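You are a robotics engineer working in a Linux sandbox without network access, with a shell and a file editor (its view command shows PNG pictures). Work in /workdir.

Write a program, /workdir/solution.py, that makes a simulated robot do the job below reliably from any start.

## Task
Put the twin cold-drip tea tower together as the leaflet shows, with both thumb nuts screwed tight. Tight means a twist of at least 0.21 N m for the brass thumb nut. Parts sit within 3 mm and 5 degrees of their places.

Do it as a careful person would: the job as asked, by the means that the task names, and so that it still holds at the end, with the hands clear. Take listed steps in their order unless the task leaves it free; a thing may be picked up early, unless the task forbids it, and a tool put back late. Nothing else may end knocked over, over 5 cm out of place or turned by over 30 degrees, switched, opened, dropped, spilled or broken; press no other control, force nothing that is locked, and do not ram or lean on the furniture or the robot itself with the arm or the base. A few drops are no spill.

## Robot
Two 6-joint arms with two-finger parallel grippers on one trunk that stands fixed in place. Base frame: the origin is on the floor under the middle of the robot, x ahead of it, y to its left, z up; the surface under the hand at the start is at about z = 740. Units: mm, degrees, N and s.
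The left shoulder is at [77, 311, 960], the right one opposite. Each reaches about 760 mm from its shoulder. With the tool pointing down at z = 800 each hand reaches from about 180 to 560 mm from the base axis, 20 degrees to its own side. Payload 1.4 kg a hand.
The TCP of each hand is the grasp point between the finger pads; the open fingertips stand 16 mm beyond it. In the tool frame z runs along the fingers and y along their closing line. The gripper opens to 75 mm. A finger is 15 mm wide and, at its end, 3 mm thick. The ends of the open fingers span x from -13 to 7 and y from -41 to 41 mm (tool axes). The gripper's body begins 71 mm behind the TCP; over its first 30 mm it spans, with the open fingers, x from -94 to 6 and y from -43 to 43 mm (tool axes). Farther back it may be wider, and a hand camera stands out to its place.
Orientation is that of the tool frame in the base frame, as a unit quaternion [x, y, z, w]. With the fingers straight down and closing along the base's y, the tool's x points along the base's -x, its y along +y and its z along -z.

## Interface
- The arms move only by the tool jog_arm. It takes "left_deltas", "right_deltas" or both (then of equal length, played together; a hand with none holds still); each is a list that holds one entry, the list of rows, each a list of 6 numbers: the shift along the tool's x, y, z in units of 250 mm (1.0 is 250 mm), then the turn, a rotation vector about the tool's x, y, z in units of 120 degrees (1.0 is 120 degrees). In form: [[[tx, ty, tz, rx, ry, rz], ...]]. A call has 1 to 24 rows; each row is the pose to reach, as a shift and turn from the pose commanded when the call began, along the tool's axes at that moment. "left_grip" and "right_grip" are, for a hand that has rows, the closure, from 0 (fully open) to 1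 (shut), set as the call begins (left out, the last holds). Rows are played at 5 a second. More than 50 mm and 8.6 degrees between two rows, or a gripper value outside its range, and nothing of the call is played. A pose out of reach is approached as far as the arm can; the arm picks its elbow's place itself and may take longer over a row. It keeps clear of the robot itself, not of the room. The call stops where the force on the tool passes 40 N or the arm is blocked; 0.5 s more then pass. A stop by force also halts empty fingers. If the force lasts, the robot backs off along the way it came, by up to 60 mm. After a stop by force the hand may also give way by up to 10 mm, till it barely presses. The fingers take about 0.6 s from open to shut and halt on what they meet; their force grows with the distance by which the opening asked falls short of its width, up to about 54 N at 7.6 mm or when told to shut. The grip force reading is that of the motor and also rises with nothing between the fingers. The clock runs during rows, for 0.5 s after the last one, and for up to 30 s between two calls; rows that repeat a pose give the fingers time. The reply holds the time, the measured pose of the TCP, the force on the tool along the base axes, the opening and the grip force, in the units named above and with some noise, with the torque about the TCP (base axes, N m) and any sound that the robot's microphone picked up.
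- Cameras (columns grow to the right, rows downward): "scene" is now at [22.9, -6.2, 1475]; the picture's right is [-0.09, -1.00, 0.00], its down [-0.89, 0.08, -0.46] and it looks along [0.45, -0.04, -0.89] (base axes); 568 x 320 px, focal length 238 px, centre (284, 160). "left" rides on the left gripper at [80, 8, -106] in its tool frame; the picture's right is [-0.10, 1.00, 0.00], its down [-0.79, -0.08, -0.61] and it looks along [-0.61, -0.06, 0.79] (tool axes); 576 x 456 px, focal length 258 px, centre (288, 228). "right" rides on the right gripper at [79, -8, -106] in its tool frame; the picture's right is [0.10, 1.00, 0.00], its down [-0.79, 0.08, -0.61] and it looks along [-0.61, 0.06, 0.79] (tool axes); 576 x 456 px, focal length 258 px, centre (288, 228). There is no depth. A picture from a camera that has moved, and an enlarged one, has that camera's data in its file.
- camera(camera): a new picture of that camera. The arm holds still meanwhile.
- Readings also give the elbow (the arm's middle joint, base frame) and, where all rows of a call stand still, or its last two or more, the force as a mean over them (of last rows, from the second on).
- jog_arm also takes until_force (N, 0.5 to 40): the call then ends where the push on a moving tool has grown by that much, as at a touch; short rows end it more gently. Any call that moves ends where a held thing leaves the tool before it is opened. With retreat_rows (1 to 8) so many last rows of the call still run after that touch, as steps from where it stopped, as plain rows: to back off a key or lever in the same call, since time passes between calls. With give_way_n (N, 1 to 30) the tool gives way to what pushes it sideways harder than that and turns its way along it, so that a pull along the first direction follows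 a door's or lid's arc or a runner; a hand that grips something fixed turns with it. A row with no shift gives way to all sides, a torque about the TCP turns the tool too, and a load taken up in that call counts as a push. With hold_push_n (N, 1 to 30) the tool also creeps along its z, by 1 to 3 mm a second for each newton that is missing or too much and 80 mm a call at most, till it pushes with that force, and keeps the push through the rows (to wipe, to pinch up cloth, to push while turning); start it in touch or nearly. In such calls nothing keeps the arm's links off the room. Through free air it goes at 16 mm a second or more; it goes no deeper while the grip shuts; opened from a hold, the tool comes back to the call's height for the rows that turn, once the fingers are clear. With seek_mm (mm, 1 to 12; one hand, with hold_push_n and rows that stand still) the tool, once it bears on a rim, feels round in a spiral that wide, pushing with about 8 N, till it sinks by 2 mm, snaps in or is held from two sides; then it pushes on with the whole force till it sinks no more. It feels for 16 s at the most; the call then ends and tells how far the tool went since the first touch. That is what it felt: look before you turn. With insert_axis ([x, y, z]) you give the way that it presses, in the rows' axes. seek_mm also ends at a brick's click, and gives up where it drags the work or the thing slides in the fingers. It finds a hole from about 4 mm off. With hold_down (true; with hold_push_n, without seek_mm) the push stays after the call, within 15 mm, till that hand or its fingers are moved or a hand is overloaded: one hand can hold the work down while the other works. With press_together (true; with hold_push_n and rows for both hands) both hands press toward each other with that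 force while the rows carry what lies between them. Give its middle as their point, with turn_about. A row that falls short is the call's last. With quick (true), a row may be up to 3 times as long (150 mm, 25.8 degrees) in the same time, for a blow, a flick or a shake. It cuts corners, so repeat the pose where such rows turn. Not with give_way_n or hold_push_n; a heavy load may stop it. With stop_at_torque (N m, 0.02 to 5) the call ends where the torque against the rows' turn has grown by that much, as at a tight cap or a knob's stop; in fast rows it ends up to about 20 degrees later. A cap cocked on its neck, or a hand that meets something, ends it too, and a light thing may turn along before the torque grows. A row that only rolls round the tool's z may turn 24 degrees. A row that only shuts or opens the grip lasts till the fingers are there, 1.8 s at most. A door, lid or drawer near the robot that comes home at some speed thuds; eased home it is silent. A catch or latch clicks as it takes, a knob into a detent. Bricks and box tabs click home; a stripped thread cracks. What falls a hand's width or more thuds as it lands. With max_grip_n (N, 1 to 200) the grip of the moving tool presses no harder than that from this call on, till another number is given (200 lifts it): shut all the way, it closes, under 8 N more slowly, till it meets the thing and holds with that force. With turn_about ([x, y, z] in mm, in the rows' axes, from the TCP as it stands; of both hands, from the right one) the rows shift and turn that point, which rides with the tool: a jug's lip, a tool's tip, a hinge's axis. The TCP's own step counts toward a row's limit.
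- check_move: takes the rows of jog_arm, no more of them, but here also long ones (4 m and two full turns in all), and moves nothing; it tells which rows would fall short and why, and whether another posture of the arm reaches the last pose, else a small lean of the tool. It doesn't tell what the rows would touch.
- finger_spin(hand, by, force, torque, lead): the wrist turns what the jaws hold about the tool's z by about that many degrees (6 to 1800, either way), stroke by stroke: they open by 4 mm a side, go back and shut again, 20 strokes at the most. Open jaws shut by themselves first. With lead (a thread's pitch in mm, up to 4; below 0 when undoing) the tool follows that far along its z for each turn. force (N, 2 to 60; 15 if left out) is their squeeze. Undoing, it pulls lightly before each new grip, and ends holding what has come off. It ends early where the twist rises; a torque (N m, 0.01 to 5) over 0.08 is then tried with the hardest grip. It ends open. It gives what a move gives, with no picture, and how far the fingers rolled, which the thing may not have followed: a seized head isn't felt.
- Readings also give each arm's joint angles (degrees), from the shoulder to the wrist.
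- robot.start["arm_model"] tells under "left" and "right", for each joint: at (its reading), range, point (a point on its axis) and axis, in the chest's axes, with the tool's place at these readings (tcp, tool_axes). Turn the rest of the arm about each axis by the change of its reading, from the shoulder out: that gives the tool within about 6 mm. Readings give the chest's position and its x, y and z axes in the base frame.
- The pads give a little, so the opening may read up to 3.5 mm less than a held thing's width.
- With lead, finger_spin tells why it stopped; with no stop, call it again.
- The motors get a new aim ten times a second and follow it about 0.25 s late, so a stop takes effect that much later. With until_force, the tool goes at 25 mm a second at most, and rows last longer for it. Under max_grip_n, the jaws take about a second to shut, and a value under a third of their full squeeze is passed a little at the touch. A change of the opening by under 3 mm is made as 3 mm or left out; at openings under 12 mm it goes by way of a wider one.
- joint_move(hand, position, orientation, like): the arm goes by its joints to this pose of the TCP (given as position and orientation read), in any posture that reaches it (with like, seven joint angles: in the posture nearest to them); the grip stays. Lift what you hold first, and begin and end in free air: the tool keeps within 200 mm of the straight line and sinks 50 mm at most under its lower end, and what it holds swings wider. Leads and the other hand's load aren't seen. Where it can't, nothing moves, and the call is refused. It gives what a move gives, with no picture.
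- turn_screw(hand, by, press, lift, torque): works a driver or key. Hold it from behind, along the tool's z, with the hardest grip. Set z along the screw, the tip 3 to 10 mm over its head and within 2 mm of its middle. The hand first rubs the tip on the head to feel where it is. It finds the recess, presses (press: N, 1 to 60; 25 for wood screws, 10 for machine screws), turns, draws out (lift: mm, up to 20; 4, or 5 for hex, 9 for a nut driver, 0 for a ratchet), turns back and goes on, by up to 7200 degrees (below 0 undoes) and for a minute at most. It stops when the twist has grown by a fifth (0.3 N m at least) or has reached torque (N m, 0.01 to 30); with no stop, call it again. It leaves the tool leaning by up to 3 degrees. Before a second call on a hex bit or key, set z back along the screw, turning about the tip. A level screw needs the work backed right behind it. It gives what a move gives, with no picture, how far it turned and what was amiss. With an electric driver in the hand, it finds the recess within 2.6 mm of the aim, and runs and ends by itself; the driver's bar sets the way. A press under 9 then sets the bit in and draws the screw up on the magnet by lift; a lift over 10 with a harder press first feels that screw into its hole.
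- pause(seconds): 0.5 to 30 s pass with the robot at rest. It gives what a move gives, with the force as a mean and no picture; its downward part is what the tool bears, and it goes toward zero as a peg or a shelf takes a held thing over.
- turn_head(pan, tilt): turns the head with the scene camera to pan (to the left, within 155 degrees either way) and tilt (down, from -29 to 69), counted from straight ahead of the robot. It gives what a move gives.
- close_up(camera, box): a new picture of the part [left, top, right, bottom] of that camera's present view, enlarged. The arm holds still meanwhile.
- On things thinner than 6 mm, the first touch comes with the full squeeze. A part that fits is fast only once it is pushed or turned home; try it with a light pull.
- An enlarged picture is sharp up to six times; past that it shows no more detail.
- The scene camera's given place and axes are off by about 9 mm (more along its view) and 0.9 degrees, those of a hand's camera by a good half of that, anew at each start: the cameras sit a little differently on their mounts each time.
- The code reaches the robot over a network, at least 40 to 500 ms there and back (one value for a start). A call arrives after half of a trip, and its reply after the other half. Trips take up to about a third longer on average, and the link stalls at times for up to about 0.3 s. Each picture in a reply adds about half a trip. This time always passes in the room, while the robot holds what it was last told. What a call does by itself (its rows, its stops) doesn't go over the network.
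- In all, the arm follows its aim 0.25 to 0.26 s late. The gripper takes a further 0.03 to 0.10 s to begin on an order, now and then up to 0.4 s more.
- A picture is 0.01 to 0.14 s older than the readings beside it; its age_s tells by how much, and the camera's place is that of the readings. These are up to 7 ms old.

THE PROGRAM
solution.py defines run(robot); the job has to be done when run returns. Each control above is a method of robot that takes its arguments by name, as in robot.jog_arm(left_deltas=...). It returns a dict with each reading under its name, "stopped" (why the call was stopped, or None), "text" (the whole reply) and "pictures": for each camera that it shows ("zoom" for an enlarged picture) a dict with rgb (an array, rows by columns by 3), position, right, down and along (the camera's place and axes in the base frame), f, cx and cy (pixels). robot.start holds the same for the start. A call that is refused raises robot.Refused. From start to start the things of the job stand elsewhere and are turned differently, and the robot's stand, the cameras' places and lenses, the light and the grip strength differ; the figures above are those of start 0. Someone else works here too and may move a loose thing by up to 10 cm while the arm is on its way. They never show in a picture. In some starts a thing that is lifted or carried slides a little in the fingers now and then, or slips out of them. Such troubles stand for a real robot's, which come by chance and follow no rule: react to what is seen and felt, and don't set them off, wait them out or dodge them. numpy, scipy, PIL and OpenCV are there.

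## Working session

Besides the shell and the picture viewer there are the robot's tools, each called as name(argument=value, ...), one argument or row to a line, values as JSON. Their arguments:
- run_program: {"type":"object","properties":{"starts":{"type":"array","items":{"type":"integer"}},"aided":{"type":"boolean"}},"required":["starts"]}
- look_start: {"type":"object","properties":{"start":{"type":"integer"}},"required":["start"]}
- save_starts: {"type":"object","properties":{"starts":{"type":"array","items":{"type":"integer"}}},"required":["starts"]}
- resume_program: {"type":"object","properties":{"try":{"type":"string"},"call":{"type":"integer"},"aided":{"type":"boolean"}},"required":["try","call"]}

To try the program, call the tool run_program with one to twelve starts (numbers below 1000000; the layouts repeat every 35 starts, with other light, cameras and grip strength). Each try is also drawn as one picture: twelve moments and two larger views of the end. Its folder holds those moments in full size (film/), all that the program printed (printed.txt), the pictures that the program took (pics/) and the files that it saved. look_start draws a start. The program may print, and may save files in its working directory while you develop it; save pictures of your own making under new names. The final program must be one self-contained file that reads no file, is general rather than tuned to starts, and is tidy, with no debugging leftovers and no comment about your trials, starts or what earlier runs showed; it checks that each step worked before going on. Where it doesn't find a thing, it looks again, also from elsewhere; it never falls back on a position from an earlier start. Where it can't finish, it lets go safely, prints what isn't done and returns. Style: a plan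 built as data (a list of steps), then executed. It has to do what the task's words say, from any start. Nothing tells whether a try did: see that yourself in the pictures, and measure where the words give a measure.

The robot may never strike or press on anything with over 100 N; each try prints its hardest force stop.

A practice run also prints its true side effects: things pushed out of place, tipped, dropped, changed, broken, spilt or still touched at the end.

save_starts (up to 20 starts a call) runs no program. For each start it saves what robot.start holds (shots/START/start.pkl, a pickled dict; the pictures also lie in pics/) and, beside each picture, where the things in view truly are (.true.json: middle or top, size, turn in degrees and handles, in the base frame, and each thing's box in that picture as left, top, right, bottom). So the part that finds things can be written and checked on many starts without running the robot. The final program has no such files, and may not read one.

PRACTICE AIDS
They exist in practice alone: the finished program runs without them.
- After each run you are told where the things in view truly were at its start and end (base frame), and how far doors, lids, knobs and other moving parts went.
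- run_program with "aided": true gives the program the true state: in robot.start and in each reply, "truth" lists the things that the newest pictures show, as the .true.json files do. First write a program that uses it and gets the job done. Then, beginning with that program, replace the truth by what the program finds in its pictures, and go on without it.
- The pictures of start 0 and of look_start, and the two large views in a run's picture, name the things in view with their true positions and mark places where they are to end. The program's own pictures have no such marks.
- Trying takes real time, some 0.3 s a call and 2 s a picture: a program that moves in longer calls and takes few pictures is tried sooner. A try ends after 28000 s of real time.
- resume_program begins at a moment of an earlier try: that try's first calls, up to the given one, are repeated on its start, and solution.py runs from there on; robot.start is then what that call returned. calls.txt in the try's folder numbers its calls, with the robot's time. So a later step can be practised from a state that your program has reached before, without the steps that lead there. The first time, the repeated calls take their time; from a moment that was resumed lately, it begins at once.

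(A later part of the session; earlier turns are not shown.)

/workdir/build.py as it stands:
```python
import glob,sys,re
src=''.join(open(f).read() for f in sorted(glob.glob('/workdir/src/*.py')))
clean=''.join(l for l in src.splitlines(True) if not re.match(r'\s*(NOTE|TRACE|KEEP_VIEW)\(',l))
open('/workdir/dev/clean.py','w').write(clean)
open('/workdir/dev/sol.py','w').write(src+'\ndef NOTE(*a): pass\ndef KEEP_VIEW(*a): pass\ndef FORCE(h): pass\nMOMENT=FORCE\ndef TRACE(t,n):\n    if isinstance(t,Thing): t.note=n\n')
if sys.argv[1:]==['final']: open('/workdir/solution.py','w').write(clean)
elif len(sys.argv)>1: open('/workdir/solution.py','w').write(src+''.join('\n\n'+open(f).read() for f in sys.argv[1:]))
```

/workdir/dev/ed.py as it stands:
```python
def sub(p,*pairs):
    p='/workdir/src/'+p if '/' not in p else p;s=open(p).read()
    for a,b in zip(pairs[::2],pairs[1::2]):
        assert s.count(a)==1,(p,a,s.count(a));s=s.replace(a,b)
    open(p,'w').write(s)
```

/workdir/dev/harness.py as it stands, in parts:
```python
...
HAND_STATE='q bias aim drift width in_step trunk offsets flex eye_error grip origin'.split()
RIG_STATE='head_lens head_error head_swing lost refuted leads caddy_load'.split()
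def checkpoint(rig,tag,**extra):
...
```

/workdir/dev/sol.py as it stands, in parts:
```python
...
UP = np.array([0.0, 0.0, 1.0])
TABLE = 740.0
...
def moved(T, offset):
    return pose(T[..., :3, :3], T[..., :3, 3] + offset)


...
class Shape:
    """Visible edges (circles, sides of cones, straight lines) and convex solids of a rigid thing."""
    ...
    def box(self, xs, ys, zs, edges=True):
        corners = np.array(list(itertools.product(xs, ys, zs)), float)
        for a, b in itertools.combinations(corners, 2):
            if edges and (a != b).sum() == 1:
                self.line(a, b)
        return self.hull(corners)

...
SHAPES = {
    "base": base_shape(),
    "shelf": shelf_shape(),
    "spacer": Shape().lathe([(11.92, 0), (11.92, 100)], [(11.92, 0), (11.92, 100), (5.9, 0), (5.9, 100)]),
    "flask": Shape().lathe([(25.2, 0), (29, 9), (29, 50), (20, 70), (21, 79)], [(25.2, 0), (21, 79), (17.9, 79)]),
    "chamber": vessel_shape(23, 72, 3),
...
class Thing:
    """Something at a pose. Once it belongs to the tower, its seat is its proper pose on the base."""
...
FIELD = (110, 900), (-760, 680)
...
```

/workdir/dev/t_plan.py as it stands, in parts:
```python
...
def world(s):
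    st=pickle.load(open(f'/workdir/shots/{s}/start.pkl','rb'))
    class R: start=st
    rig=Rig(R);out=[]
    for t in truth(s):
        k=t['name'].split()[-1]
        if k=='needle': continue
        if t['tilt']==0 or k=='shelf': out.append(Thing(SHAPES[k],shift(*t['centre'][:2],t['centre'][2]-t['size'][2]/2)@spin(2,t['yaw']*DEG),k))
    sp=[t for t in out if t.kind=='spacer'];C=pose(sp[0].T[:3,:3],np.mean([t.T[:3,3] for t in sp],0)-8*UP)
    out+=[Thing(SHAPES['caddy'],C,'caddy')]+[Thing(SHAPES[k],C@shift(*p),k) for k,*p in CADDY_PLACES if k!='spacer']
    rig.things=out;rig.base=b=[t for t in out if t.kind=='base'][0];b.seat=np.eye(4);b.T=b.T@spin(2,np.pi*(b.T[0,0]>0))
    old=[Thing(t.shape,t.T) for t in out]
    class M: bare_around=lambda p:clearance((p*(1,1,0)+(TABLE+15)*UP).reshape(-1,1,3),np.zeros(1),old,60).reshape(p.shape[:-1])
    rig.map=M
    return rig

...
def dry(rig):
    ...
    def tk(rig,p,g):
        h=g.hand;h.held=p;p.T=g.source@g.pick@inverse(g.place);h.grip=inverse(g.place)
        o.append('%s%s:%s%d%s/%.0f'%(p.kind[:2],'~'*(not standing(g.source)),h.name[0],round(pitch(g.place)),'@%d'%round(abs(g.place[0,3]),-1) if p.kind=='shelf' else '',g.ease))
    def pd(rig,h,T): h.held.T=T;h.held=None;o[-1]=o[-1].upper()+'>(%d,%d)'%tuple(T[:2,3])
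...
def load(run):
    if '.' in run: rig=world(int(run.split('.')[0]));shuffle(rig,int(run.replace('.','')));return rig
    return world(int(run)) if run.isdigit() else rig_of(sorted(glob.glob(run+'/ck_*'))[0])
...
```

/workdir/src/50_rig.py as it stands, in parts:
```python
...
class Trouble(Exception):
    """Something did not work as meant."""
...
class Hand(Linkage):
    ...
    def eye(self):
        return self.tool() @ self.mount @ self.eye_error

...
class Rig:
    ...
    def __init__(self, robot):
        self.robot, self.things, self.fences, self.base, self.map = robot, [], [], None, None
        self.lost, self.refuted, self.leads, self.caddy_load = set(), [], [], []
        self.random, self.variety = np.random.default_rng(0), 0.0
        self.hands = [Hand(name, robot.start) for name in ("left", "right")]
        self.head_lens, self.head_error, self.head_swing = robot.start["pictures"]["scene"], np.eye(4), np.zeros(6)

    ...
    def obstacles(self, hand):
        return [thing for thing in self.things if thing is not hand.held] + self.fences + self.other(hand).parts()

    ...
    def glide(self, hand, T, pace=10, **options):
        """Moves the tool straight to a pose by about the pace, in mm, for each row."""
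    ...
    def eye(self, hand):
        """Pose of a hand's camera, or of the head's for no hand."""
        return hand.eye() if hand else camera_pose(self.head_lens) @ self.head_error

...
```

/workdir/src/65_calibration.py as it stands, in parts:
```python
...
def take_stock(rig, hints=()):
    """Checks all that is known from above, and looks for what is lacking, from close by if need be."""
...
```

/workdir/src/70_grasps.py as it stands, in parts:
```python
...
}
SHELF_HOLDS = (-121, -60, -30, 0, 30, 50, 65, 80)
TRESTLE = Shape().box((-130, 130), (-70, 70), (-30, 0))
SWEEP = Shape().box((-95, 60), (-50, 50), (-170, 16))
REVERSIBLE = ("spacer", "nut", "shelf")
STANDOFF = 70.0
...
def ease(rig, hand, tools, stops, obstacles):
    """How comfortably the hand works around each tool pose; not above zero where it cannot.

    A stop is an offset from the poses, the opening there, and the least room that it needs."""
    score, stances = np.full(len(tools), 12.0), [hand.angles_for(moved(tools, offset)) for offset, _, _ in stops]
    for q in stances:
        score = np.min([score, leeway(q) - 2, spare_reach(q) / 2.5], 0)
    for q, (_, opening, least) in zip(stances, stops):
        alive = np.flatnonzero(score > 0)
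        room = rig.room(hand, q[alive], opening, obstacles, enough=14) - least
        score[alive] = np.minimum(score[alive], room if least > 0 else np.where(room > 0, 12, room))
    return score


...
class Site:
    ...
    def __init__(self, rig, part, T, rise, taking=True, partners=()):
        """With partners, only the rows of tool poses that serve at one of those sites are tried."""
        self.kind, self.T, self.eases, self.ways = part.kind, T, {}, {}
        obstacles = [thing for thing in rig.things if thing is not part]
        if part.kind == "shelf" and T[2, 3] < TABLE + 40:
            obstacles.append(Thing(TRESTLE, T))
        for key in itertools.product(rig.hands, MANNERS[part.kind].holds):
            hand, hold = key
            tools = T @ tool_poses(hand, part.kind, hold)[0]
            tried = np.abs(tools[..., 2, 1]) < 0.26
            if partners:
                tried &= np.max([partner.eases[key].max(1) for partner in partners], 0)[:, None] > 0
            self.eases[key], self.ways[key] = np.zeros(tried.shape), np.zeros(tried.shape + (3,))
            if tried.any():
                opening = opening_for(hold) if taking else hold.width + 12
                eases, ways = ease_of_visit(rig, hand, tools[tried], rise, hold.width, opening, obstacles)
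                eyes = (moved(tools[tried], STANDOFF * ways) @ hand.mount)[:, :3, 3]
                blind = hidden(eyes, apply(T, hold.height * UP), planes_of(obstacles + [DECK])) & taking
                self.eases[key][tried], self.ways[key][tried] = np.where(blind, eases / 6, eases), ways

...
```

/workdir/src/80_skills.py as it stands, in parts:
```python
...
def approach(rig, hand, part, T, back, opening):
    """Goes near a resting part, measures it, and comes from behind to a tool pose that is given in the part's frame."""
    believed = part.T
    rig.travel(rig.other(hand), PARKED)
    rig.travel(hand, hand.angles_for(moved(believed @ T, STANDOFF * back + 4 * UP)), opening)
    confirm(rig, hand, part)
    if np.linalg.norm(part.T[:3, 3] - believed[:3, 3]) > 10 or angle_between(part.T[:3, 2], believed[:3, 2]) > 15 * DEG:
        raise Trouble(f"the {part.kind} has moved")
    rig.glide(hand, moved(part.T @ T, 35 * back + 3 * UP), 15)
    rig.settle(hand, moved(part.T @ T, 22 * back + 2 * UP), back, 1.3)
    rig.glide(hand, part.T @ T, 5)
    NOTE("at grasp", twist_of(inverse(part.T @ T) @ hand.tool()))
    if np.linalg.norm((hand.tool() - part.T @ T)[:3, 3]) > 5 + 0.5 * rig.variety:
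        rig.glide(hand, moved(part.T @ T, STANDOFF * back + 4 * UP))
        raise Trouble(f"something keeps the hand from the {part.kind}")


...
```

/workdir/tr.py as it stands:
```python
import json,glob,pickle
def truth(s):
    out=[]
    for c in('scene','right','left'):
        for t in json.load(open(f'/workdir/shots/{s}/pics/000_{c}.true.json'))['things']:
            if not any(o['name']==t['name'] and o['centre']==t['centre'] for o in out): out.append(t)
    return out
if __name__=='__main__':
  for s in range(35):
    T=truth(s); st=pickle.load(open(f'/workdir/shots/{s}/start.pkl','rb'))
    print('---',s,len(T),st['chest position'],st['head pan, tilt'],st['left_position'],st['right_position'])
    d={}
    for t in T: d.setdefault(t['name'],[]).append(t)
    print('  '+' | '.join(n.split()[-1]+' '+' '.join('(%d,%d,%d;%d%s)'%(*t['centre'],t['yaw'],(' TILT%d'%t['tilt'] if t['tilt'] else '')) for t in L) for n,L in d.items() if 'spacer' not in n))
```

View /tmp/a.png

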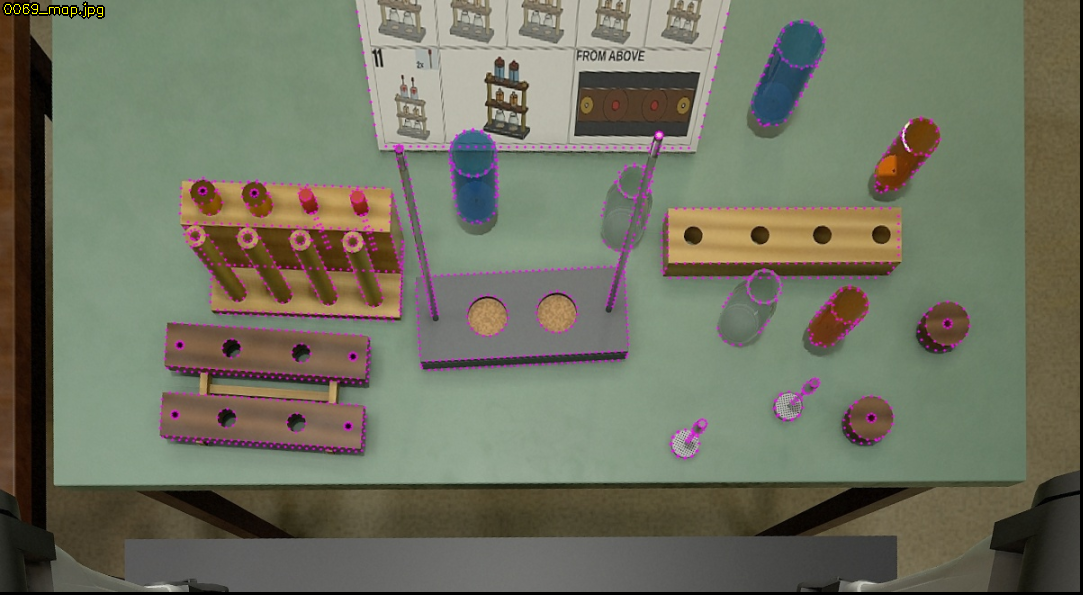

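```bash
cd /workdir && for d in runs/03[0-7]_start*; do awk -v d=$d '/^STEP 6/{f=1} /^STEP 7/{f=0} f&&/ grasp (left|right)/{g=g" | "$3" e"$5" p"$(NF-6)" "$(NF-5)} f&&/^fit part/{n++} f&&/entered\?/{e++} END{if(g) print d, "troubles",n+0,"entries",e+0, substr(g,1,150)}' $d/out.txt; done | awk '{s=$1; sub(/.*start/,"",s); print s%35, $0}' | sort -n | cut -c1-200
```

```text
0 runs/033_start175 troubles 0 entries 3  | left e7.82 p48.00 [-75.54
0 runs/034_start175 troubles 1 entries 1  | left e7.82 p48.00 [-75.54 | left e7.82 p48.00 [-75.54
1 runs/030_start141 troubles 8 entries 0  | right e7.07 p52.00 [-4.73 | right e8.98 p0.00 [0 | right e8.98 p0.00 [0 | right e8.98 p0.00 [0 | right e8.98 p0.00 [0
1 runs/033_start176 troubles 0 entries 1  | right e3.73 p56.00 [-125.97
1 runs/034_start211 troubles 1 entries 1  | left e12.00 p30.00 [0 | right e3.59 p52.00 [-125.73
2 runs/033_start177 troubles 0 entries 1  | right e8.35 p56.00 [-125.97
2 runs/034_start177 troubles 0 entries 1  | right e8.37 p56.00 [-125.97
3 runs/030_start143 troubles 1 entries 1  | left e7.36 p36.00 [-61.47 | left e7.61 p44.00 [-75.83
3 runs/037_start283 troubles 0 entries 1  | left e7.36 p36.00 [-61.47
4 runs/033_start179 troubles 0 entries 1  | right e8.17 p56.00 [-125.97
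4 runs/037_start284 troubles 0 entries 1  | right e8.16 p56.00 [-125.97
5 runs/030_start145 troubles 0 entries 1  | left e7.35 p36.00 [-61.47
5 runs/033_start180 troubles 0 entries 1  | left e7.35 p36.00 [-61.47
5 runs/037_start285 troubles 0 entries 1  | left e7.36 p36.00 [-61.47
6 runs/033_start181 troubles 0 entries 1  | right e9.12 p64.00 [-126.39
7 runs/035_start252 troubles 0 entries 1  | left e7.35 p36.00 [61.47
8 runs/035_start253 troubles 0 entries 1  | right e7.33 p36.00 [61.47
9 runs/035_start254 troubles 0 entries 1  | right e8.34 p56.00 [-125.97
10 runs/035_start255 troubles 0 entries 1  | left e7.82 p48.00 [-75.54
11 runs/035_start256 troubles 2 entries 1  | left e1.90 p48.00 [-60.54 | left e1.90 p48.00 [-60.54 | left e1.90 p48.00 [60.54
11 runs/037_start291 troubles 12 entries 0  | left e0.91 p48.00 [-60.54 | left e7.38 p24.00 [-2.44 | left e5.60 p56.00 [-125.97 | left e6.99 p56.00 [-125.97 | left e6.87 p56.00 [-125.97 | left 
12 runs/035_start257 troubles 0 entries 1  | right e7.32 p36.00 [61.47
13 runs/030_start153 troubles 0 entries 1  | left e7.36 p36.00 [-61.47
13 runs/033_start188 troubles 0 entries 1  | left e7.36 p36.00 [-61.47
13 runs/034_start188 troubles 0 entries 1  | left e7.36 p36.00 [-61.47
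14 runs/035_start259 troubles 0 entries 1  | right e7.33 p36.00 [61.47
15 runs/033_start190 troubles 0 entries 1  | right e7.78 p48.00 [75.54
15 runs/034_start190 troubles 0 entries 1  | right e7.78 p48.00 [75.54
16 runs/033_start191 troubles 0 entries 1  | right e7.35 p36.00 [61.47
17 runs/035_start262 troubles 0 entries 1  | left e7.83 p48.00 [-75.54
18 runs/037_start298 troubles 0 entries 1  | left e7.83 p48.00 [75.54
19 runs/035_start264 troubles 0 entries 1  | left e7.82 p48.00 [-75.54
20 runs/035_start265 troubles 12 entries 0  | right e7.78 p48.00 [75.54
20 runs/037_start300 troubles 0 entries 1  | left e8.04 p52.00 [4.73 | left e5.60 p56.00 [125.97
21 runs/030_start161 troubles 0 entries 1  | left e7.37 p36.00 [-61.47
21 runs/034_start231 troubles 0 entries 1  | left e7.36 p36.00 [-61.47
21 runs/037_start301 troubles 0 entries 1  | left e7.36 p36.00 [-61.47
22 runs/035_start267 troubles 0 entries 1  | left e7.37 p36.00 [-61.47
23 runs/030_start163 troubles 0 entries 1  | left e7.34 p36.00 [61.47
23 runs/034_start233 troubles 0 entries 1  | left e7.34 p36.00 [61.47
24 runs/030_start164 troubles 0 entries 1  | left e7.82 p48.00 [-75.54
24 runs/037_start304 troubles 0 entries 1  | left e8.23 p8.00 [0.84 | right e7.82 p48.00 [75.54
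25 runs/037_start305 troubles 0 entries 1  | right e7.23 p52.00 [-34.73 | right e7.32 p36.00 [61.47
26 runs/030_start166 troubles 0 entries 1  | left e7.82 p48.00 [-75.54
26 runs/034_start236 troubles 0 entries 1  | left e5.97 p48.00 [-75.54
26 runs/037_start306 troubles 0 entries 1  | right e7.50 p48.00 [75.54 | left e5.59 p56.00 [125.97
27 runs/030_start167 troubles 0 entries 1  | left e7.35 p36.00 [61.47
28 runs/030_start168 troubles 8 entries 6  | right e8.37 p56.00 [-125.97 | right e5.61 p56.00 [125.97 | right e8.37 p56.00 [-125.97
28 runs/033_start203 troubles 12 entries 2  | right e8.72 p60.00 [-126.2 | left e0.50 p40.00 [83.86 | left e2.81 p64.00 [-126.39 | left e3.83 p64.00 [-126.39 | left e1.69 p64.00 [-126.39 | left
28 runs/034_start203 troubles 0 entries 1  | right e8.36 p56.00 [-125.97
29 runs/030_start169 troubles 0 entries 1  | right e7.32 p36.00 [61.47
29 runs/034_start239 troubles 0 entries 1  | right e7.33 p36.00 [61.47
30 runs/037_start310 troubles 0 entries 1  | left e7.83 p48.00 [-75.54
31 runs/035_start276 troubles 0 entries 1  | right e8.36 p56.00 [-125.97
32 runs/033_start207 troubles 0 entries 1  | left e8.23 p8.00 [0.84 | right e7.80 p48.00 [75.54
33 runs/033_start208 troubles 0 entries 1  | left e7.32 p36.00 [61.47
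33 runs/034_start208 troubles 0 entries 1  | left e7.32 p36.00 [61.47
34 runs/037_start314 troubles 0 entries 1  | left e7.35 p36.00 [61.47
```

```bash
cd /workdir && cat src/65_calibration.py; grep -n "fences\|TRESTLE" src/* dev/harness.py
```

```text
# ---------------------------------------------------------------------------- taking stock

UNSURVEYED = Thing(Shape().box(*FIELD, (TABLE, TABLE + 100)), np.eye(4))


def viewpoints(rig, hand, target, distances, margin, count=2500):
    """Postures with room around them from which a hand's camera has the target just above the fingers."""
    forward = unit(rig.random.normal(size=(count, 3)))
    forward[:, 2] = -np.abs(forward[:, 2])
    right = unit(np.cross(forward, rig.random.normal(size=(count, 3))))
    places = target - forward * rig.random.uniform(*distances, (count, 1))
    cameras = pose(np.stack([right, np.cross(forward, right), forward], -1), places) @ spin(0, -12 * DEG)
    q = hand.angles_for(cameras @ inverse(hand.mount @ hand.eye_error))
    q = q[leeway(q) > 6]
    return q[rig.room(hand, q, hand.width, rig.obstacles(hand), hand.load(), margin) >= margin - 0.1]


def tour(q, count, start):
    """Some of the postures that differ most from each other, in a short order."""
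    chosen = [q[np.linalg.norm(q - q.mean(0), axis=1).argmax()]]
    while len(chosen) < count:
        chosen.append(q[np.linalg.norm((q[:, None] - chosen) / q.std(0) ** 0.5, axis=2).min(1).argmax()])
    for _ in range(count):
        start = chosen.pop(np.abs(chosen - start).max(1).argmin())
        yield start


def swings_about(base, angles):
    """The steps that raise or lower a camera about the base, whose pose is given in the camera's frame."""
    pivot = shift(*apply(base, SLAB * UP))
    return pivot @ spin(0, angles) @ inverse(pivot)


def refit_head(fit, sighting):
    """Fits the head's view of the base anew from several elevations and keeps the best; the flat slab allows more than one."""
    before, error, outcomes = fit.x, fit.pose(fit.head), []
    for swing in swings_about(inverse(fit.pose(sighting.camera)) @ fit.pose(sighting.node), np.linspace(-1.2, 1.2, 7) * DEG):
        fit.x, fit.cache = before.copy(), {}
        fit.x[fit.head.columns] = np.linalg.solve(fit.head.basis, twist_of(error @ swing))
        for _ in range(5):
            fit.measure(sighting, 2)
            fit.solve(1)
        outcomes.append((sighting.quality, fit.x))
        NOTE("head", sighting.quality * 100, twist_of(inverse(error) @ fit.pose(fit.head))[3] / DEG)
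    fit.x, fit.cache = max(outcomes, key=lambda outcome: outcome[0])[1], {}


def calibrate(rig, base, overview):
    """Finds the errors of the joints and of the three cameras from many views of the tower's base."""
    fit = Fit(rig, {base: 25}, calibrated=False)
    rough = fit.spot(overview, base)
    for hand in rig.hands:
        postures = viewpoints(rig, hand, apply(base.T, (0, 0, 90)), (240, 450), 50, 9000)
        if len(postures) < 12:
            raise Trouble(f"the {hand.name} hand cannot look at the base")
        seen = 0
        for q in tour(postures, 9, hand.aim):
            rig.travel(hand, q, margin=45)
            view = rig.look(hand, base.corners(), 45)
            seen += fit.spot(view, base, least=0.45).used
            view.forget()
        rig.travel(hand, PARKED, margin=45)
        if seen < 6:
            raise Trouble(f"the {hand.name} hand's camera could not be calibrated")
    sharp = fit.spot(rig.look(None, base.corners()), base, least=0.5)
    if not sharp.used:
        raise Trouble("the base has not stayed in its place")
    fit.sightings = [sighting for sighting in fit.sightings if sighting is not rough]
    refit_head(fit, sharp)
    fit.polish(2)
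    TRACE(fit, "calibration")
    fit.adopt()
    fit.commit()
    rig.head_swing = twist_of(swings_about(inverse(rig.eye(None)) @ base.T, 0.35 * DEG))


def tower_corners(rig):
    return np.vstack([thing.corners() for thing in rig.tower()])


def follow_tower(rig, view):
    """Checks in a view from the head that the tower has not moved, and finds it again if it has."""
    outcomes = []
    for reach in (2, 12, 50, 50):
        fit = Fit(rig, {rig.base: reach})
        fit.random = rig.random
        sighting = fit.spot_tower(view, least=0.45)
        NOTE("tower", reach, sighting.quality, sighting.count, twist_of(inverse(rig.base.T) @ fit.pose(fit.anchor(rig.base))))
        outcomes.append((sighting.quality - 0.05 * (reach > 2), fit, sighting.used))
        if sighting.quality > 0.62 or reach == 2 and sighting.count < 150:
            break
    _, fit, seen = max(outcomes, key=lambda outcome: outcome[0])
    ends = [(side * ROD_X, 0, 0) for side in SIDES]
    if np.abs(apply(fit.pose(fit.anchor(rig.base)), ends) - apply(rig.base.T, ends)).max() > 2:
        fit.commit()
    return seen or len(outcomes) == 1


def lacking(rig):
    kinds = [thing.kind for thing in rig.things]
    return {kind: count - kinds.count(kind) for kind, count in STOCK.items() if kinds.count(kind) < count}


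def forget(rig, part):
    """Gives a part up as lost; it may now lie anyhow."""
    rig.things.remove(part)
    rig.leads.append((part.kind, part.centre()))
    rig.lost.add(part.kind)


def caddy_of(rig):
    return next((thing for thing in rig.things if thing.kind == "caddy"), None)


def in_caddy(caddy, thing):
    return caddy is not None and any(kind == thing.kind and np.linalg.norm(apply(caddy.T, at) - thing.T[:3, 3]) < 12 for kind, *at in CADDY_PLACES)


def gather(rig, view, region=FIELD, hints=()):
    """Adds those of the lacking things that a view shows: on the table, in the caddy or at a hinted pose."""
    region = np.clip(region, rig.map.extent[:, :1], rig.map.extent[:, 1:])
    for kind in STOCK:
        caddy = caddy_of(rig)
        guesses = [(k, caddy.T @ shift(*at)) for k, *at in CADDY_PLACES if caddy] + list(hints)
        for thing in [Thing(SHAPES[k], T, k) for k, T in guesses if k == kind]:
            if kind in lacking(rig) and not overlaps(thing, [t for t in rig.things if t.kind == kind]):
                fit = Fit(rig, {thing: 3})
                sighting = fit.spot(view, thing, least=0.68)
                fit.commit()
                if sighting.used and sighting.count > 25 and standing(thing.T):
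                    rig.things.append(thing)
                    NOTE("guessed", kind, thing.centre(), sighting.quality, sighting.count)
        while kind in lacking(rig) and find(rig, view, kind, lacking(rig)[kind], region):
            if kind == "caddy":
                rig.things += [Thing(SHAPES[k], caddy_of(rig).T @ shift(*at), k) for k, *at in rig.caddy_load]


def patches_to_search(rig):
    """Patches of points all over the table, first those of which the head saw least."""
    patches = []
    for x, y in itertools.product((230, 440, 650), (-480, -240, 0, 240, 480)):
        patch = np.array(list(itertools.product(np.arange(x - 80, x + 110, 20), np.arange(y - 120, y + 130, 20), [TABLE + 15])), float)
        unseen = rig.map.unseen(patch, rig.things)
        urgency = unseen.mean() - 0.0016 * np.hypot(x - 230, (y + 350) / 3) + 0.03 * rig.random.normal()
        patches.append((urgency, np.vstack([patch[unseen], patch[::3]])))
    return [patch for _, patch in sorted(patches, key=lambda entry: -entry[0])]


def around(point, distance):
    return point + distance * np.vstack([np.eye(3), -np.eye(3)])


def look_closely(rig, points, half_width, steepness=0.4):
    """A view from a free hand that shows as many of the points as can be, in a list that is empty if neither can look."""
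    target = (points.min(0) + points.max(0)) / 2
    for hand in sorted(rig.hands, key=lambda h: -h.side * target[1]):
        q = viewpoints(rig, hand, target, (2 * half_width + 60, 2 * half_width + 160), 35)[:120]
        if len(q) and not hand.held:
            eyes = (hand.true_frames(q)[:, 6] @ hand.mount)[:, :3, 3]
            things = planes_of(t for t in rig.things + [DECK] if np.linalg.norm(t.centre() - target) > 30)
            merits = [steepness * unit(eye - target)[2] - hidden(points, eye, things).mean() for eye in eyes]
            rig.travel(rig.other(hand), PARKED)
            rig.travel(hand, q[np.argmax(merits + 0.04 * rig.random.normal(size=len(q)))], FULL_WIDTH)
            return [rig.look(hand, around(target, half_width))]
    return []


def take_stock(rig, hints=()):
    """Checks all that is known from above, and looks for what is lacking, from close by if need be."""
    for hand in rig.hands:
        rig.travel(hand, PARKED)
    view, caddy = overhead(rig), caddy_of(rig)
    rig.map = TableMap(rig, view)
    if not follow_tower(rig, view):
        raise Trouble("the tower is not to be seen")
    for thing in [thing for thing in rig.loose() if not in_caddy(caddy, thing)]:
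        fit = Fit(rig, {thing: 1.5})
        sighting = fit.spot(view, thing, least=0.5)
        if not sighting.used and sighting.count > 25:
            NOTE("gone", thing.kind, thing.centre(), sighting.quality, sighting.count)
            load = [t for t in rig.loose() if thing is caddy and in_caddy(caddy, t)]
            if thing is caddy:
                rig.caddy_load = [(t.kind, *apply(inverse(caddy.T), t.T[:3, 3])) for t in load]
            rig.things = [t for t in rig.things if t not in load + [thing]]
    gather(rig, view, hints=hints)
    rig.map.look_past(thing for thing in rig.loose() if thing.kind not in BULKY and not in_caddy(caddy_of(rig), thing))
    rig.fences = [UNSURVEYED]
    try:
        leads, rig.leads = rig.leads + [(kind, apply(T, SHAPES[kind].centre())) for kind, T in hints], []
        searches = [({kind}, around(place + 15 * UP, 25)) for kind, place in leads[:8]]
        for kinds, points in searches + [(set(STOCK) - {"leaflet", "rack"}, patch) for patch in patches_to_search(rig)]:
            if kinds & set(lacking(rig)):
                NOTE("searching", str(lacking(rig)), points.mean(0))
                for view in look_closely(rig, points, 150):
                    gather(rig, view, points.mean(0)[:2, None] + (-200, 200), hints)
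        rig.lost |= set(lacking(rig))
        for hand in rig.hands:
            rig.travel(hand, PARKED)
    finally:
        rig.fences = []


def survey(rig, _):
    """Parks the arms high above whatever stands on the table, calibrates them, and finds all things."""
    rig.things, rig.base, rig.map, rig.leads, rig.caddy_load = [], None, None, [], CADDY_PLACES
    for hand in rig.hands:
        if np.abs(hand.aim - PARKED).max() > 5 * DEG:
            lifted = np.maximum(hand.q - np.array([0, 22, 0, 0, 0, 0]) * DEG, LIMITS[0])
            rig.swing(hand, [lifted, np.r_[min(lifted[0], -35 * DEG), lifted[1:]], PARKED], FULL_WIDTH)
    rig.turn_head(-5 + rig.variety * rig.random.normal(), 59)
    view = overhead(rig)
    find(rig, view, "leaflet", 1, calibrated=False)
    for base in find(rig, view, "base", 1, calibrated=False):
        base.T, rig.fences = base.T @ spin(2, np.pi * (base.T[0, 0] > 0)), [UNSURVEYED]
        try:
            calibrate(rig, base, view)
        except Trouble:
            for hand in rig.hands:
                rig.travel(hand, PARKED, margin=45)
            raise
        rig.things, rig.base, base.seat = [base], base, np.eye(4)
        return take_stock(rig)
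    raise Trouble("the base is not to be seen")
src/50_rig.py:104:        self.robot, self.things, self.fences, self.base, self.map = robot, [], [], None, None
src/50_rig.py:185:        return [thing for thing in self.things if thing is not hand.held] + self.fences + self.other(hand).parts()
src/65_calibration.py:189:    rig.fences = [UNSURVEYED]
src/65_calibration.py:202:        rig.fences = []
src/65_calibration.py:216:        base.T, rig.fences = base.T @ spin(2, np.pi * (base.T[0, 0] > 0)), [UNSURVEYED]
src/70_grasps.py:31:TRESTLE = Shape().box((-130, 130), (-70, 70), (-30, 0))
src/70_grasps.py:111:            obstacles.append(Thing(TRESTLE, T))
```

```bash
cd /workdir && export OPENBLAS_NUM_THREADS=1 && (ALL=1 bash dev/par.sh dev/t_plan.py runs/028_start116 runs/028_start109 runs/028_start111 runs/028_start114 runs/029_start125 runs/030_start166 runs/030_start168 runs/032_start166 runs/030_start141 runs/028_start107 > /tmp/before.txt 2>&1; cat /tmp/before.txt; cat dev/par.sh)
```

```text
028_start116 11 [464 -10] 93 TA:R60/12>(320,100) sp:l60/5 sp:l60/5 fl:r0/12 fl:r40/12 sh:l48@60/1 ch:r50/12 ch:r50/12 fi:l40/12 fi:r40/12 sp:l60/5 sp:l40/5 sh:l48@0/6 nu:l80/11 nu:l80/11 S:r49/122 S:l49/129 ta:r40/12 ta:r60/11 li:r50/5 li:r50/5 ne:l80/11 ne:l80/10 23s
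028_start111 6 [443 -31] -132 sp:l60/5 sp:l60/5 fl:r50/12 fl:l40/12 sh:r64@130/9 ch:r40/12 ch:r20/12 fi:l40/12 fi:l40/12 sp:l50/5 sp:l50/5 SH:L0@30/9>(345,75) sh:r52@0/8 nu:l80/11 nu:l80/11 S:l50/100 S:r50/129 ta:r50/12 ta:r40/12 li:r50/5 li:r40/5 ne:l80/11 ne:l80/11 23s
028_start109 4 [461  23] -105 sp:l60/5 sp:l60/5 fl:l60/12 BLOCKER TA:L30/12>(370,175) fl:r-10/9 SH~:L0@0/7>(270,75) SH:R52@0/8>(595,-475) sh:r56@130/6 ch:r40/12 ch~:r-40/12 fi:l30/12 fi:l50/11 sp:l40/5 sp:l50/5 DRAG:l59 SH:L0@0/9>(270,-25) sh:r52@0/8 nu:l80/11 nu:l80/11 S:l50/129 S:r50/129 ta:l40/12 ta:r40/12 li:r50/5 li:r50/5 ne:l70/9 ne:l70/9 59s
028_start114 9 [488  57] -107 sp:l60/5 sp:l60/5 fl:r40/12 fl:r-10/7 sh:r56@130/8 ch:r50/12 ch:r60/10 fi:l30/12 fi:r40/12 sp:l40/5 sp:l50/5 sh:r56@130/8 nu:l80/11 nu:l80/11 S:l50/115 S:r50/122 ta:l50/12 ta:r50/12 li:l50/5 li:r50/5 ne:l80/11 ne:l80/11 19s
029_start125 20 [494 -37] 162 sp:r60/5 sp:l60/5 fl:r40/12 fl:r60/8 SH:L8@0/8>(270,-150) sh:l56@130/6 ch:r50/12 ch~:r90/5 fi:r40/12 fi:r30/12 sp:l80/5 sp:l40/5 sh:l52@0/8 nu:l80/11 nu:l80/11 S:r50/79 S:r49/129 ta:r50/12 ta:r40/12 li:r50/5 li:r50/5 ne:l80/11 ne:l80/11 27s
030_start166 26 [460 -13] 100 sp:l60/5 sp:l60/5 fl:r-30/12 FL:R-10/12>(345,-400) fl:r40/12 SH:R36@30/7>(320,-325) sh:l56@130/6 ch:l60/12 ch:r50/12 fi:r30/12 fi:r40/12 sp:l60/5 sp:l30/5 BLOCKER LI:L40/12>(420,475) SH:R56@130/4>(295,-100) sh:l52@0/8 nu:l70/9 nu:l80/11 S:r50/122 S:l50/136 ta:l50/12 ta~:r90/12 li:r50/5 li:l50/5 ne:l80/10 ne:l70/9 31s
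030_start168 28 [487  35] -109 sp:l60/5 sp:l60/5 fl:r40/12 fl:l40/12 sh:r56@130/8 ch:r50/12 ch:r60/10 fi:l30/12 fi:r40/12 sp:l40/5 sp:l50/5 sh:r56@30/8 nu:l80/11 nu:l80/11 S:l50/122 S:r50/122 ta:r60/12 ta:l60/12 LI:R20/12>(295,-50) li:l50/5 li:r50/5 ne:l70/9 ne:l70/9 23s
032_start166 26 [460 -13] 100 sp:l60/5 sp:l60/5 fl:r-30/12 FL:R-10/12>(345,-400) fl:r40/12 SH:R36@30/7>(320,-325) sh:l56@130/6 ch:l60/12 ch:r50/12 fi:r30/12 fi:r40/12 sp:l60/5 sp:l30/5 BLOCKER LI:L40/12>(395,175) SH:R56@130/5>(295,-100) sh:l52@0/8 nu:l80/11 nu:l80/11 S:r49/122 S:l50/136 ta:l50/12 ta~:r90/12 li:r50/5 li:l50/5 ne:l70/9 ne:l70/9 33s
030_start141 1 [480  49] -106 TA:L50/12>(395,175) sp:l60/5 sp:l60/5 fl:r40/12 FL:R50/12>(295,-75) fl:r-10/9 BLOCKER TA:R40/12>(420,-375) SH:L0@0/9>(320,-25) sh:r56@130/6 ch:r40/12 ch:r60/12 fi:l30/12 fi:r40/12 sp:l40/5 sp:l50/5 DRAG:r46 SH:R-8@80/6>(295,-25) sh:r52@0/8 nu:l80/11 nu:l80/11 S:l50/122 S:r50/122 ta:l40/12 ta:r50/12 li:l50/5 li:r50/5 ne:l80/11 ne:l80/11 59s
028_start107 2 [364 -24] -125 sp:l60/5 sp:l60/5 fl:r50/11 fl:r10/10 sh:r56@130/8 ch:r40/12 ch:r10/12 fi:r30/12 fi:r-20/11 sp:l30/5 sp:l40/5 DRAG:l60 sh:r56@60/8 nu:l80/11 nu:l80/11 S:l50/129 S:r40/136 ta:r40/12 ta:r30/12 LI:R-30/10>(595,-400) li:r50/5 li:none ne:r80/11 ne:l80/11 53s
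# par.sh script args... : runs the script on the args in two processes
export OPENBLAS_NUM_THREADS=1; s=$1; shift; printf '%s\n' "$@" | xargs -P2 -n1 python3 $s 2>&1
```

```bash
cd /workdir && export OPENBLAS_NUM_THREADS=1 && python3 - <<'E'
import sys;sys.path[:0]=['dev']
from ed import sub
sub('70_grasps.py','SHELF_HOLDS = (-121, -60, -30, 0, 30, 50, 65, 80)\nTRESTLE = Shape().box((-130, 130), (-70, 70), (-30, 0))\n','SHELF_HOLDS = (-121, -60, -30, 0, 30, 50, 65, 80, 90)\n',
'''        if part.kind == "shelf" and T[2, 3] < TABLE + 40:
            obstacles.append(Thing(TRESTLE, T))
''','',
'''            tried = np.abs(tools[..., 2, 1]) < 0.26
''','''            failures = np.sum([(np.abs(tools - failed) < (0.3, 0.3, 0.3, 20)).all((-1, -2)) for failed in rig.barred], 0)
            tried = (np.abs(tools[..., 2, 1]) < 0.26) & (failures < 2)
''',
'opening, obstacles, enough=14) - least','opening, obstacles + rig.trestle, enough=14) - least')
sub('80_skills.py','''        rig.glide(hand, moved(part.T @ T, STANDOFF * back + 4 * UP))
        raise Trouble(f"something keeps''','''        rig.barred.append(part.T @ T)
        rig.glide(hand, moved(part.T @ T, STANDOFF * back + 4 * UP))
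        raise Trouble(f"something keeps''')
sub('50_rig.py','''        self.lost, self.refuted, self.leads, self.caddy_load = set(), [], [], []
''','''        self.lost, self.refuted, self.barred, self.leads, self.caddy_load, self.trestle = set(), [], [], [], [], []
''')
sub('65_calibration.py','''UNSURVEYED = Thing(Shape().box(*FIELD, (TABLE, TABLE + 100)), np.eye(4))
''','''UNSURVEYED = Thing(Shape().box(*FIELD, (TABLE, TABLE + 100)), np.eye(4))
TRESTLE = Shape().box((-90, 90), (-52, 52), (0, 11))      # the part of it that bears one shelf
''','''        return take_stock(rig)
''','''        take_stock(rig)
        rig.trestle = [Thing(TRESTLE, moved(t.T, (TABLE - t.T[2, 3]) * UP)) for t in rig.things if t.kind == "shelf" and t.T[2, 3] > TABLE + 5]
        return
''')
for f,a,b in (('dev/harness.py',"lost refuted leads caddy_load'.split()","lost refuted leads caddy_load barred trestle'.split()"),):
    s=open(f).read();assert a in s;open(f,'w').write(s.replace(a,b))
E
sed -n 28,75p dev/harness.py
```

```text
RIG_STATE='head_lens head_error head_swing lost refuted leads caddy_load barred trestle'.split()
def checkpoint(rig,tag,**extra):
    spy=rig.robot;idx=lambda t:rig.things.index(t) if t in rig.things else None
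    st=dict(start=spy.start,t=spy.t,n=spy.n,base=idx(rig.base),extra=extra,**{k:getattr(rig,k) for k in RIG_STATE},
        things=[{k:v for k,v in t.__dict__.items() if k!='shape'} for t in rig.things],hands=[dict({k:getattr(h,k) for k in HAND_STATE},held=idx(h.held)) for h in rig.hands])
    pickle.dump(st,open('ck_%04d.pkl'%spy.n,'wb'));print('CK',tag,spy.stamp())
def restore(spy,path):
    st=pickle.load(open(path,'rb'));spy.start=st['start'];spy.n=st['n'];rig=Rig(spy)
    for k in RIG_STATE:
        if k in st: setattr(rig,k,st[k])
    maps=sorted(glob.glob(os.path.dirname(path)+'/v/*_map.pkl'));maps=[m for m in maps if int(os.path.basename(m)[:4])<=st['n']]
    for m in maps[:1]+maps[-1:]:
        d=pickle.load(open(m,'rb'))[0];v=View(np.ascontiguousarray(cv2.imdecode(d['jpg'],1)[:,:,::-1]),d['f'],d['centre']+.5,d['blockers']);v.turn=d['turn'];rig.map=TableMap(rig,v)
        os.makedirs('v',exist_ok=True);open('v/'+os.path.basename(m),'wb').write(open(m,'rb').read())
    for d in st['things']:
        t=Thing(SHAPES[d['kind']],d['T'],d['kind']);t.__dict__.update(d);rig.things.append(t)
    rig.base=rig.things[st['base']];rig.map.look_past(t for t in movable(rig) if t.kind!='shelf')
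    for h,d in zip(rig.hands,st['hands']): h.__dict__.update(d);h.held=None if d['held'] is None else rig.things[d['held']]
    return rig,st['extra']
SPY=[None]
def begin(robot):
    spy=SPY[0]=Spy(robot)
    if robot.start.get('t',0.5)==0 and robot.start.get('pictures'): return Rig(spy),{}
    return restore(spy,open('/workdir/dev/resume.txt').read().strip())
def fmt(a):
    if isinstance(a,np.ndarray) and a.shape==(6,): a=a/[1,1,1,DEG,DEG,DEG]
    if isinstance(a,(list,tuple,np.ndarray)) and len(a) and not isinstance(a[0],str): return str(np.round(np.array(a,float),2).tolist()).replace(', ',' ').replace('.0 ',' ').replace('.0]',']')
    return '%.2f'%a if isinstance(a,float) else str(a)
def NOTE(*a): print('  #%d'%SPY[0].n,*map(fmt,a))
def FORCE(h): return SPY[0].last[h.name+'_contact_force']
def MOMENT(h): return SPY[0].last[h.name+'_moment']
def packed(rig,v,eye,things): return dict(jpg=cv2.imencode('.jpg',v.rgb[:,:,::-1],[1,97,cv2.IMWRITE_JPEG_SAMPLING_FACTOR,cv2.IMWRITE_JPEG_SAMPLING_FACTOR_444])[1],f=v.f,centre=v.centre,blockers=v.blockers,hand=v.hand and v.hand.name,eye=eye,things=things,given=v.given,turn=v.turn,stances=[v.stances[h] for h in rig.hands])
def KEEP_VIEW(rig,v,name):
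    os.makedirs('v',exist_ok=True);n='v/%04d_%s'%(SPY[0].n,name)
    pickle.dump([packed(rig,v,rig.eye(v.hand)@v.turn,[(t.kind,t.T,False) for t in rig.things])],open(n+'.pkl','wb'))
    I=np.ascontiguousarray((255*(v.rgb/255.)**.8).astype(np.uint8));cam=rig.eye(v.hand)@v.turn
    for t in rig.things:
        P=v.outline(cam,t.shape,t.T,np.zeros((0,FACES,4)),7)[0]
        for p in v.project(apply(inverse(cam)@t.T,P)): cv2.circle(I,(int(p[0]*16),int(p[1]*16)),12,(255,0,255),-1,cv2.LINE_AA,4)
    cv2.imwrite(n+'.jpg',I[:,:,::-1])
def TRACE(fit,name):
    if fit is None: return
    if isinstance(fit,Thing): fit.note=name;return
    views=list(dict.fromkeys(s.view for s in fit.tried))
    NOTE(name,' | '.join(' '.join('%s:%.2f/%d'%(s.kind[:2],s.quality,s.count) for s in fit.tried if s.view is v) for v in views))
    os.makedirs('v',exist_ok=True)
    pickle.dump([packed(fit.rig,v,fit.pose(fit.camera(v)),[(t.kind,fit.pose(fit.place(t,v)) if t in fit.anchors else t.T,t in fit.anchors) for t in fit.rig.things]) for v in views],open('v/%04d_%s.pkl'%(SPY[0].n,name),'wb'))
    viz.sheet([viz.overlay(fit,[s for s in fit.tried if s.view is v],1) for v in views[(name=='calibration'):]],'v/%04d_%s.jpg'%(SPY[0].n,name),1800)
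```

```bash
cd /workdir && export OPENBLAS_NUM_THREADS=1 && python3 - <<'E'
import sys;sys.path[:0]=['dev']
from ed import sub
sub('65_calibration.py','''        rig.trestle = [Thing(TRESTLE, moved(t.T, (TABLE - t.T[2, 3]) * UP)) for t in rig.things if t.kind == "shelf" and t.T[2, 3] > TABLE + 5]
''','''        rig.trestle = trestle_under(rig.things)
''','''def survey(rig, _):''','''def trestle_under(things):
    """The low frame on which the shelves lie at first, as far as it is beneath them."""
    return [Thing(TRESTLE, moved(t.T, (TABLE - t.T[2, 3]) * UP)) for t in things if t.kind == "shelf" and t.T[2, 3] > TABLE + 5]


def survey(rig, _):''','      # the part of it that bears one shelf','')
def rep(f,a,b):
    s=open(f).read();assert a in s,(f,a);open(f,'w').write(s.replace(a,b))
old="""    if 'trestle' not in st: rig.trestle=trestle_under([Thing(SHAPES[d['kind']],d['T'],d['kind']) for d in pickle.load(open(sorted(glob.glob(os.path.dirname(path)+'/ck_*.pkl'))[0],'rb'))['things'] if d['T'][2,3]<800])
"""
rep('dev/harness.py',"    return rig,st['extra']\n",old+"    return rig,st['extra']\n")
rep('dev/off.py',"    return rig\n",old+"    return rig\n")
rep('dev/off.py',"leads caddy_load'","leads caddy_load barred trestle'")
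rep('dev/t_plan.py',"    rig.map=M\n    return rig","    rig.map=M;rig.trestle=trestle_under(rig.things)\n    return rig")
rep('dev/t_plan.py',"    rig.map=M\ndef dry","    rig.map=M;rig.trestle=trestle_under(rig.things)\ndef dry")
rep('dev/t_plan.py',"o.append('%s%s:%s%d%s/%.0f'","o.append('%s%s:%s%d%s/%.0f'")
E
python3 build.py && (ALL=1 bash dev/par.sh dev/t_plan.py runs/028_start116 runs/037_start291 runs/035_start256 runs/028_start109 runs/028_start111 runs/028_start114 runs/029_start125 runs/030_start166 runs/030_start168 runs/032_start166 runs/030_start141 runs/028_start107 > /tmp/after.txt 2>&1; cat /tmp/after.txt)
```

```text
037_start291 11 [468 -15] 93 TA:R60/12>(320,100) sp:l60/5 sp:l60/5 fl:r0/12 fl:r40/12 sh:l-36@90/5 ch:r50/12 ch:r50/12 fi:l40/12 fi:r40/12 sp:l60/5 sp:l40/5 sh:l48@0/6 nu:l80/11 nu:l70/9 S:r49/122 S:l49/136 ta:r40/12 ta:r60/12 li:r50/5 li:r50/5 ne:l70/9 ne:l70/9 21s
028_start116 11 [464 -10] 93 TA:R60/12>(320,100) sp:l60/5 sp:l60/5 fl:r0/12 fl:r40/12 sh:l-36@90/5 ch:r50/12 ch:r50/12 fi:l40/12 fi:r40/12 sp:l60/5 sp:l40/5 sh:l48@0/6 nu:l80/11 nu:l70/9 S:r49/122 S:l49/129 ta:r40/12 ta:r60/11 li:r50/5 li:r50/5 ne:l70/9 ne:l70/9 22s
035_start256 11 [469 -11] 93 TA:R60/12>(345,-100) sp:l60/5 sp:l60/5 fl:r0/12 fl:r60/8 sh:l-40@90/5 ch:r50/12 ch:r50/12 fi:l40/12 fi:r40/12 sp:l60/5 sp:l40/5 sh:l52@0/6 nu:l80/11 nu:l70/9 S:r49/122 S:l49/129 ta:r40/12 ta:r60/11 li:r50/5 li:r50/5 ne:l70/9 ne:l70/9 21s
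028_start111 6 [443 -31] -132 sp:l60/5 sp:l60/5 fl:r50/12 fl:l40/12 sh:r60@130/12 ch:r40/12 ch:r20/12 fi:l40/12 fi:l40/12 sp:l50/5 sp:l50/5 SH:L0@30/9>(345,75) sh:r52@0/8 nu:l80/11 nu:l80/11 S:l50/100 S:r50/129 ta:r50/12 ta:r40/12 li:r50/5 li:r40/5 ne:l80/11 ne:l80/11 23s
028_start109 4 [461  23] -105 sp:l60/5 sp:l60/5 fl:l60/12 BLOCKER TA:L30/12>(370,175) fl:r-10/9 SH~:L0@0/4>(270,75) SH:R52@0/8>(595,-475) sh:r56@130/6 ch:r40/12 ch~:r-40/12 fi:l30/12 fi:l50/11 sp:l40/5 sp:l50/5 DRAG:l59 SH:L0@0/9>(270,-25) sh:r52@0/8 nu:l80/11 nu:l80/11 S:l50/129 S:r50/129 ta:l40/12 ta:r40/12 li:r50/5 li:r50/5 ne:l70/9 ne:l70/9 55s
028_start114 9 [488  57] -107 sp:l60/5 sp:l60/5 fl:r40/12 fl:r-10/7 sh:r56@130/11 ch:r50/12 ch:r60/10 fi:l30/12 fi:r40/12 sp:l40/5 sp:l50/5 sh:r56@130/11 nu:l80/11 nu:l80/11 S:l50/115 S:r50/122 ta:l50/12 ta:r50/12 li:l50/5 li:r50/5 ne:l80/11 ne:l80/11 19s
029_start125 20 [494 -37] 162 sp:r60/5 sp:l60/5 fl:r40/12 fl:r60/8 sh:r48@80/3 ch:r50/12 ch~:r90/5 fi:r40/12 fi:r30/12 sp:l80/5 sp:l40/5 sh:l52@0/9 nu:l80/11 nu:l80/11 S:r50/79 S:r49/129 ta:r50/12 ta:r40/12 li:r50/5 li:r50/5 ne:l80/9 ne:l70/9 24s
030_start166 26 [460 -13] 100 sp:l60/5 sp:l60/5 fl:r-30/12 FL:R-10/12>(345,-400) fl:r40/12 sh:l48@60/4 ch:l60/12 ch:r50/12 fi:r30/12 fi:r40/12 sp:l60/5 sp:l30/5 BLOCKER LI:L40/12>(420,475) SH:R56@130/4>(295,-100) sh:l52@0/8 nu:l70/9 nu:l80/11 S:r50/122 S:l50/136 ta:l50/12 ta~:r90/12 li:r50/5 li:l50/5 ne:l80/10 ne:l70/9 30s
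030_start168 28 [487  35] -109 sp:l60/5 sp:l60/5 fl:r40/12 fl:l40/12 sh:r56@130/11 ch:r50/12 ch:r60/10 fi:l30/12 fi:r40/12 sp:l40/5 sp:l50/5 sh:r48@130/12 nu:l80/11 nu:l80/11 S:l50/122 S:r50/122 ta:r60/12 ta:l60/12 LI:R20/12>(295,-50) li:l50/5 li:r50/5 ne:l70/9 ne:l70/9 23s
032_start166 26 [460 -13] 100 sp:l60/5 sp:l60/5 fl:r-30/12 FL:R-10/12>(345,-400) fl:r40/12 SH:R36@30/7>(320,-325) sh:l56@130/6 ch:l60/12 ch:r50/12 fi:r30/12 fi:r40/12 sp:l60/5 sp:l30/5 BLOCKER LI:L40/12>(445,475) SH:R56@130/5>(295,-100) sh:l52@0/8 nu:l80/11 nu:l80/11 S:r49/122 S:l50/136 ta:l50/12 ta~:r90/12 li:r50/5 li:l50/5 ne:l70/9 ne:l70/9 32s
030_start141 1 [480  49] -106 TA:L50/12>(395,175) sp:l60/5 sp:l60/5 fl:r40/12 FL:R50/12>(295,-75) fl:r-10/9 BLOCKER TA:R40/12>(420,-375) SH:L0@0/9>(320,-25) sh:r56@130/6 ch:r40/12 ch:r60/12 fi:l30/12 fi:r40/12 sp:l40/5 sp:l50/5 DRAG:r46 SH:L48@130/8>(295,-25) sh:r52@0/8 nu:l80/11 nu:l80/11 S:l50/122 S:r50/122 ta:l40/12 ta:r50/12 li:l50/5 li:r50/5 ne:l80/11 ne:l80/11 61s
028_start107 2 [364 -24] -125 sp:l60/5 sp:l60/5 fl:r50/11 fl:r10/10 sh:r56@130/10 ch:r40/12 ch:r10/12 fi:r30/12 fi:r-20/11 sp:l30/5 sp:l40/5 DRAG:l60 sh:r56@60/10 nu:l80/11 nu:l80/11 S:l50/129 S:r40/136 ta:r40/12 ta:r30/12 LI:R-30/10>(595,-400) li:r50/5 li:none ne:l70/9 ne:l70/9 53s
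```

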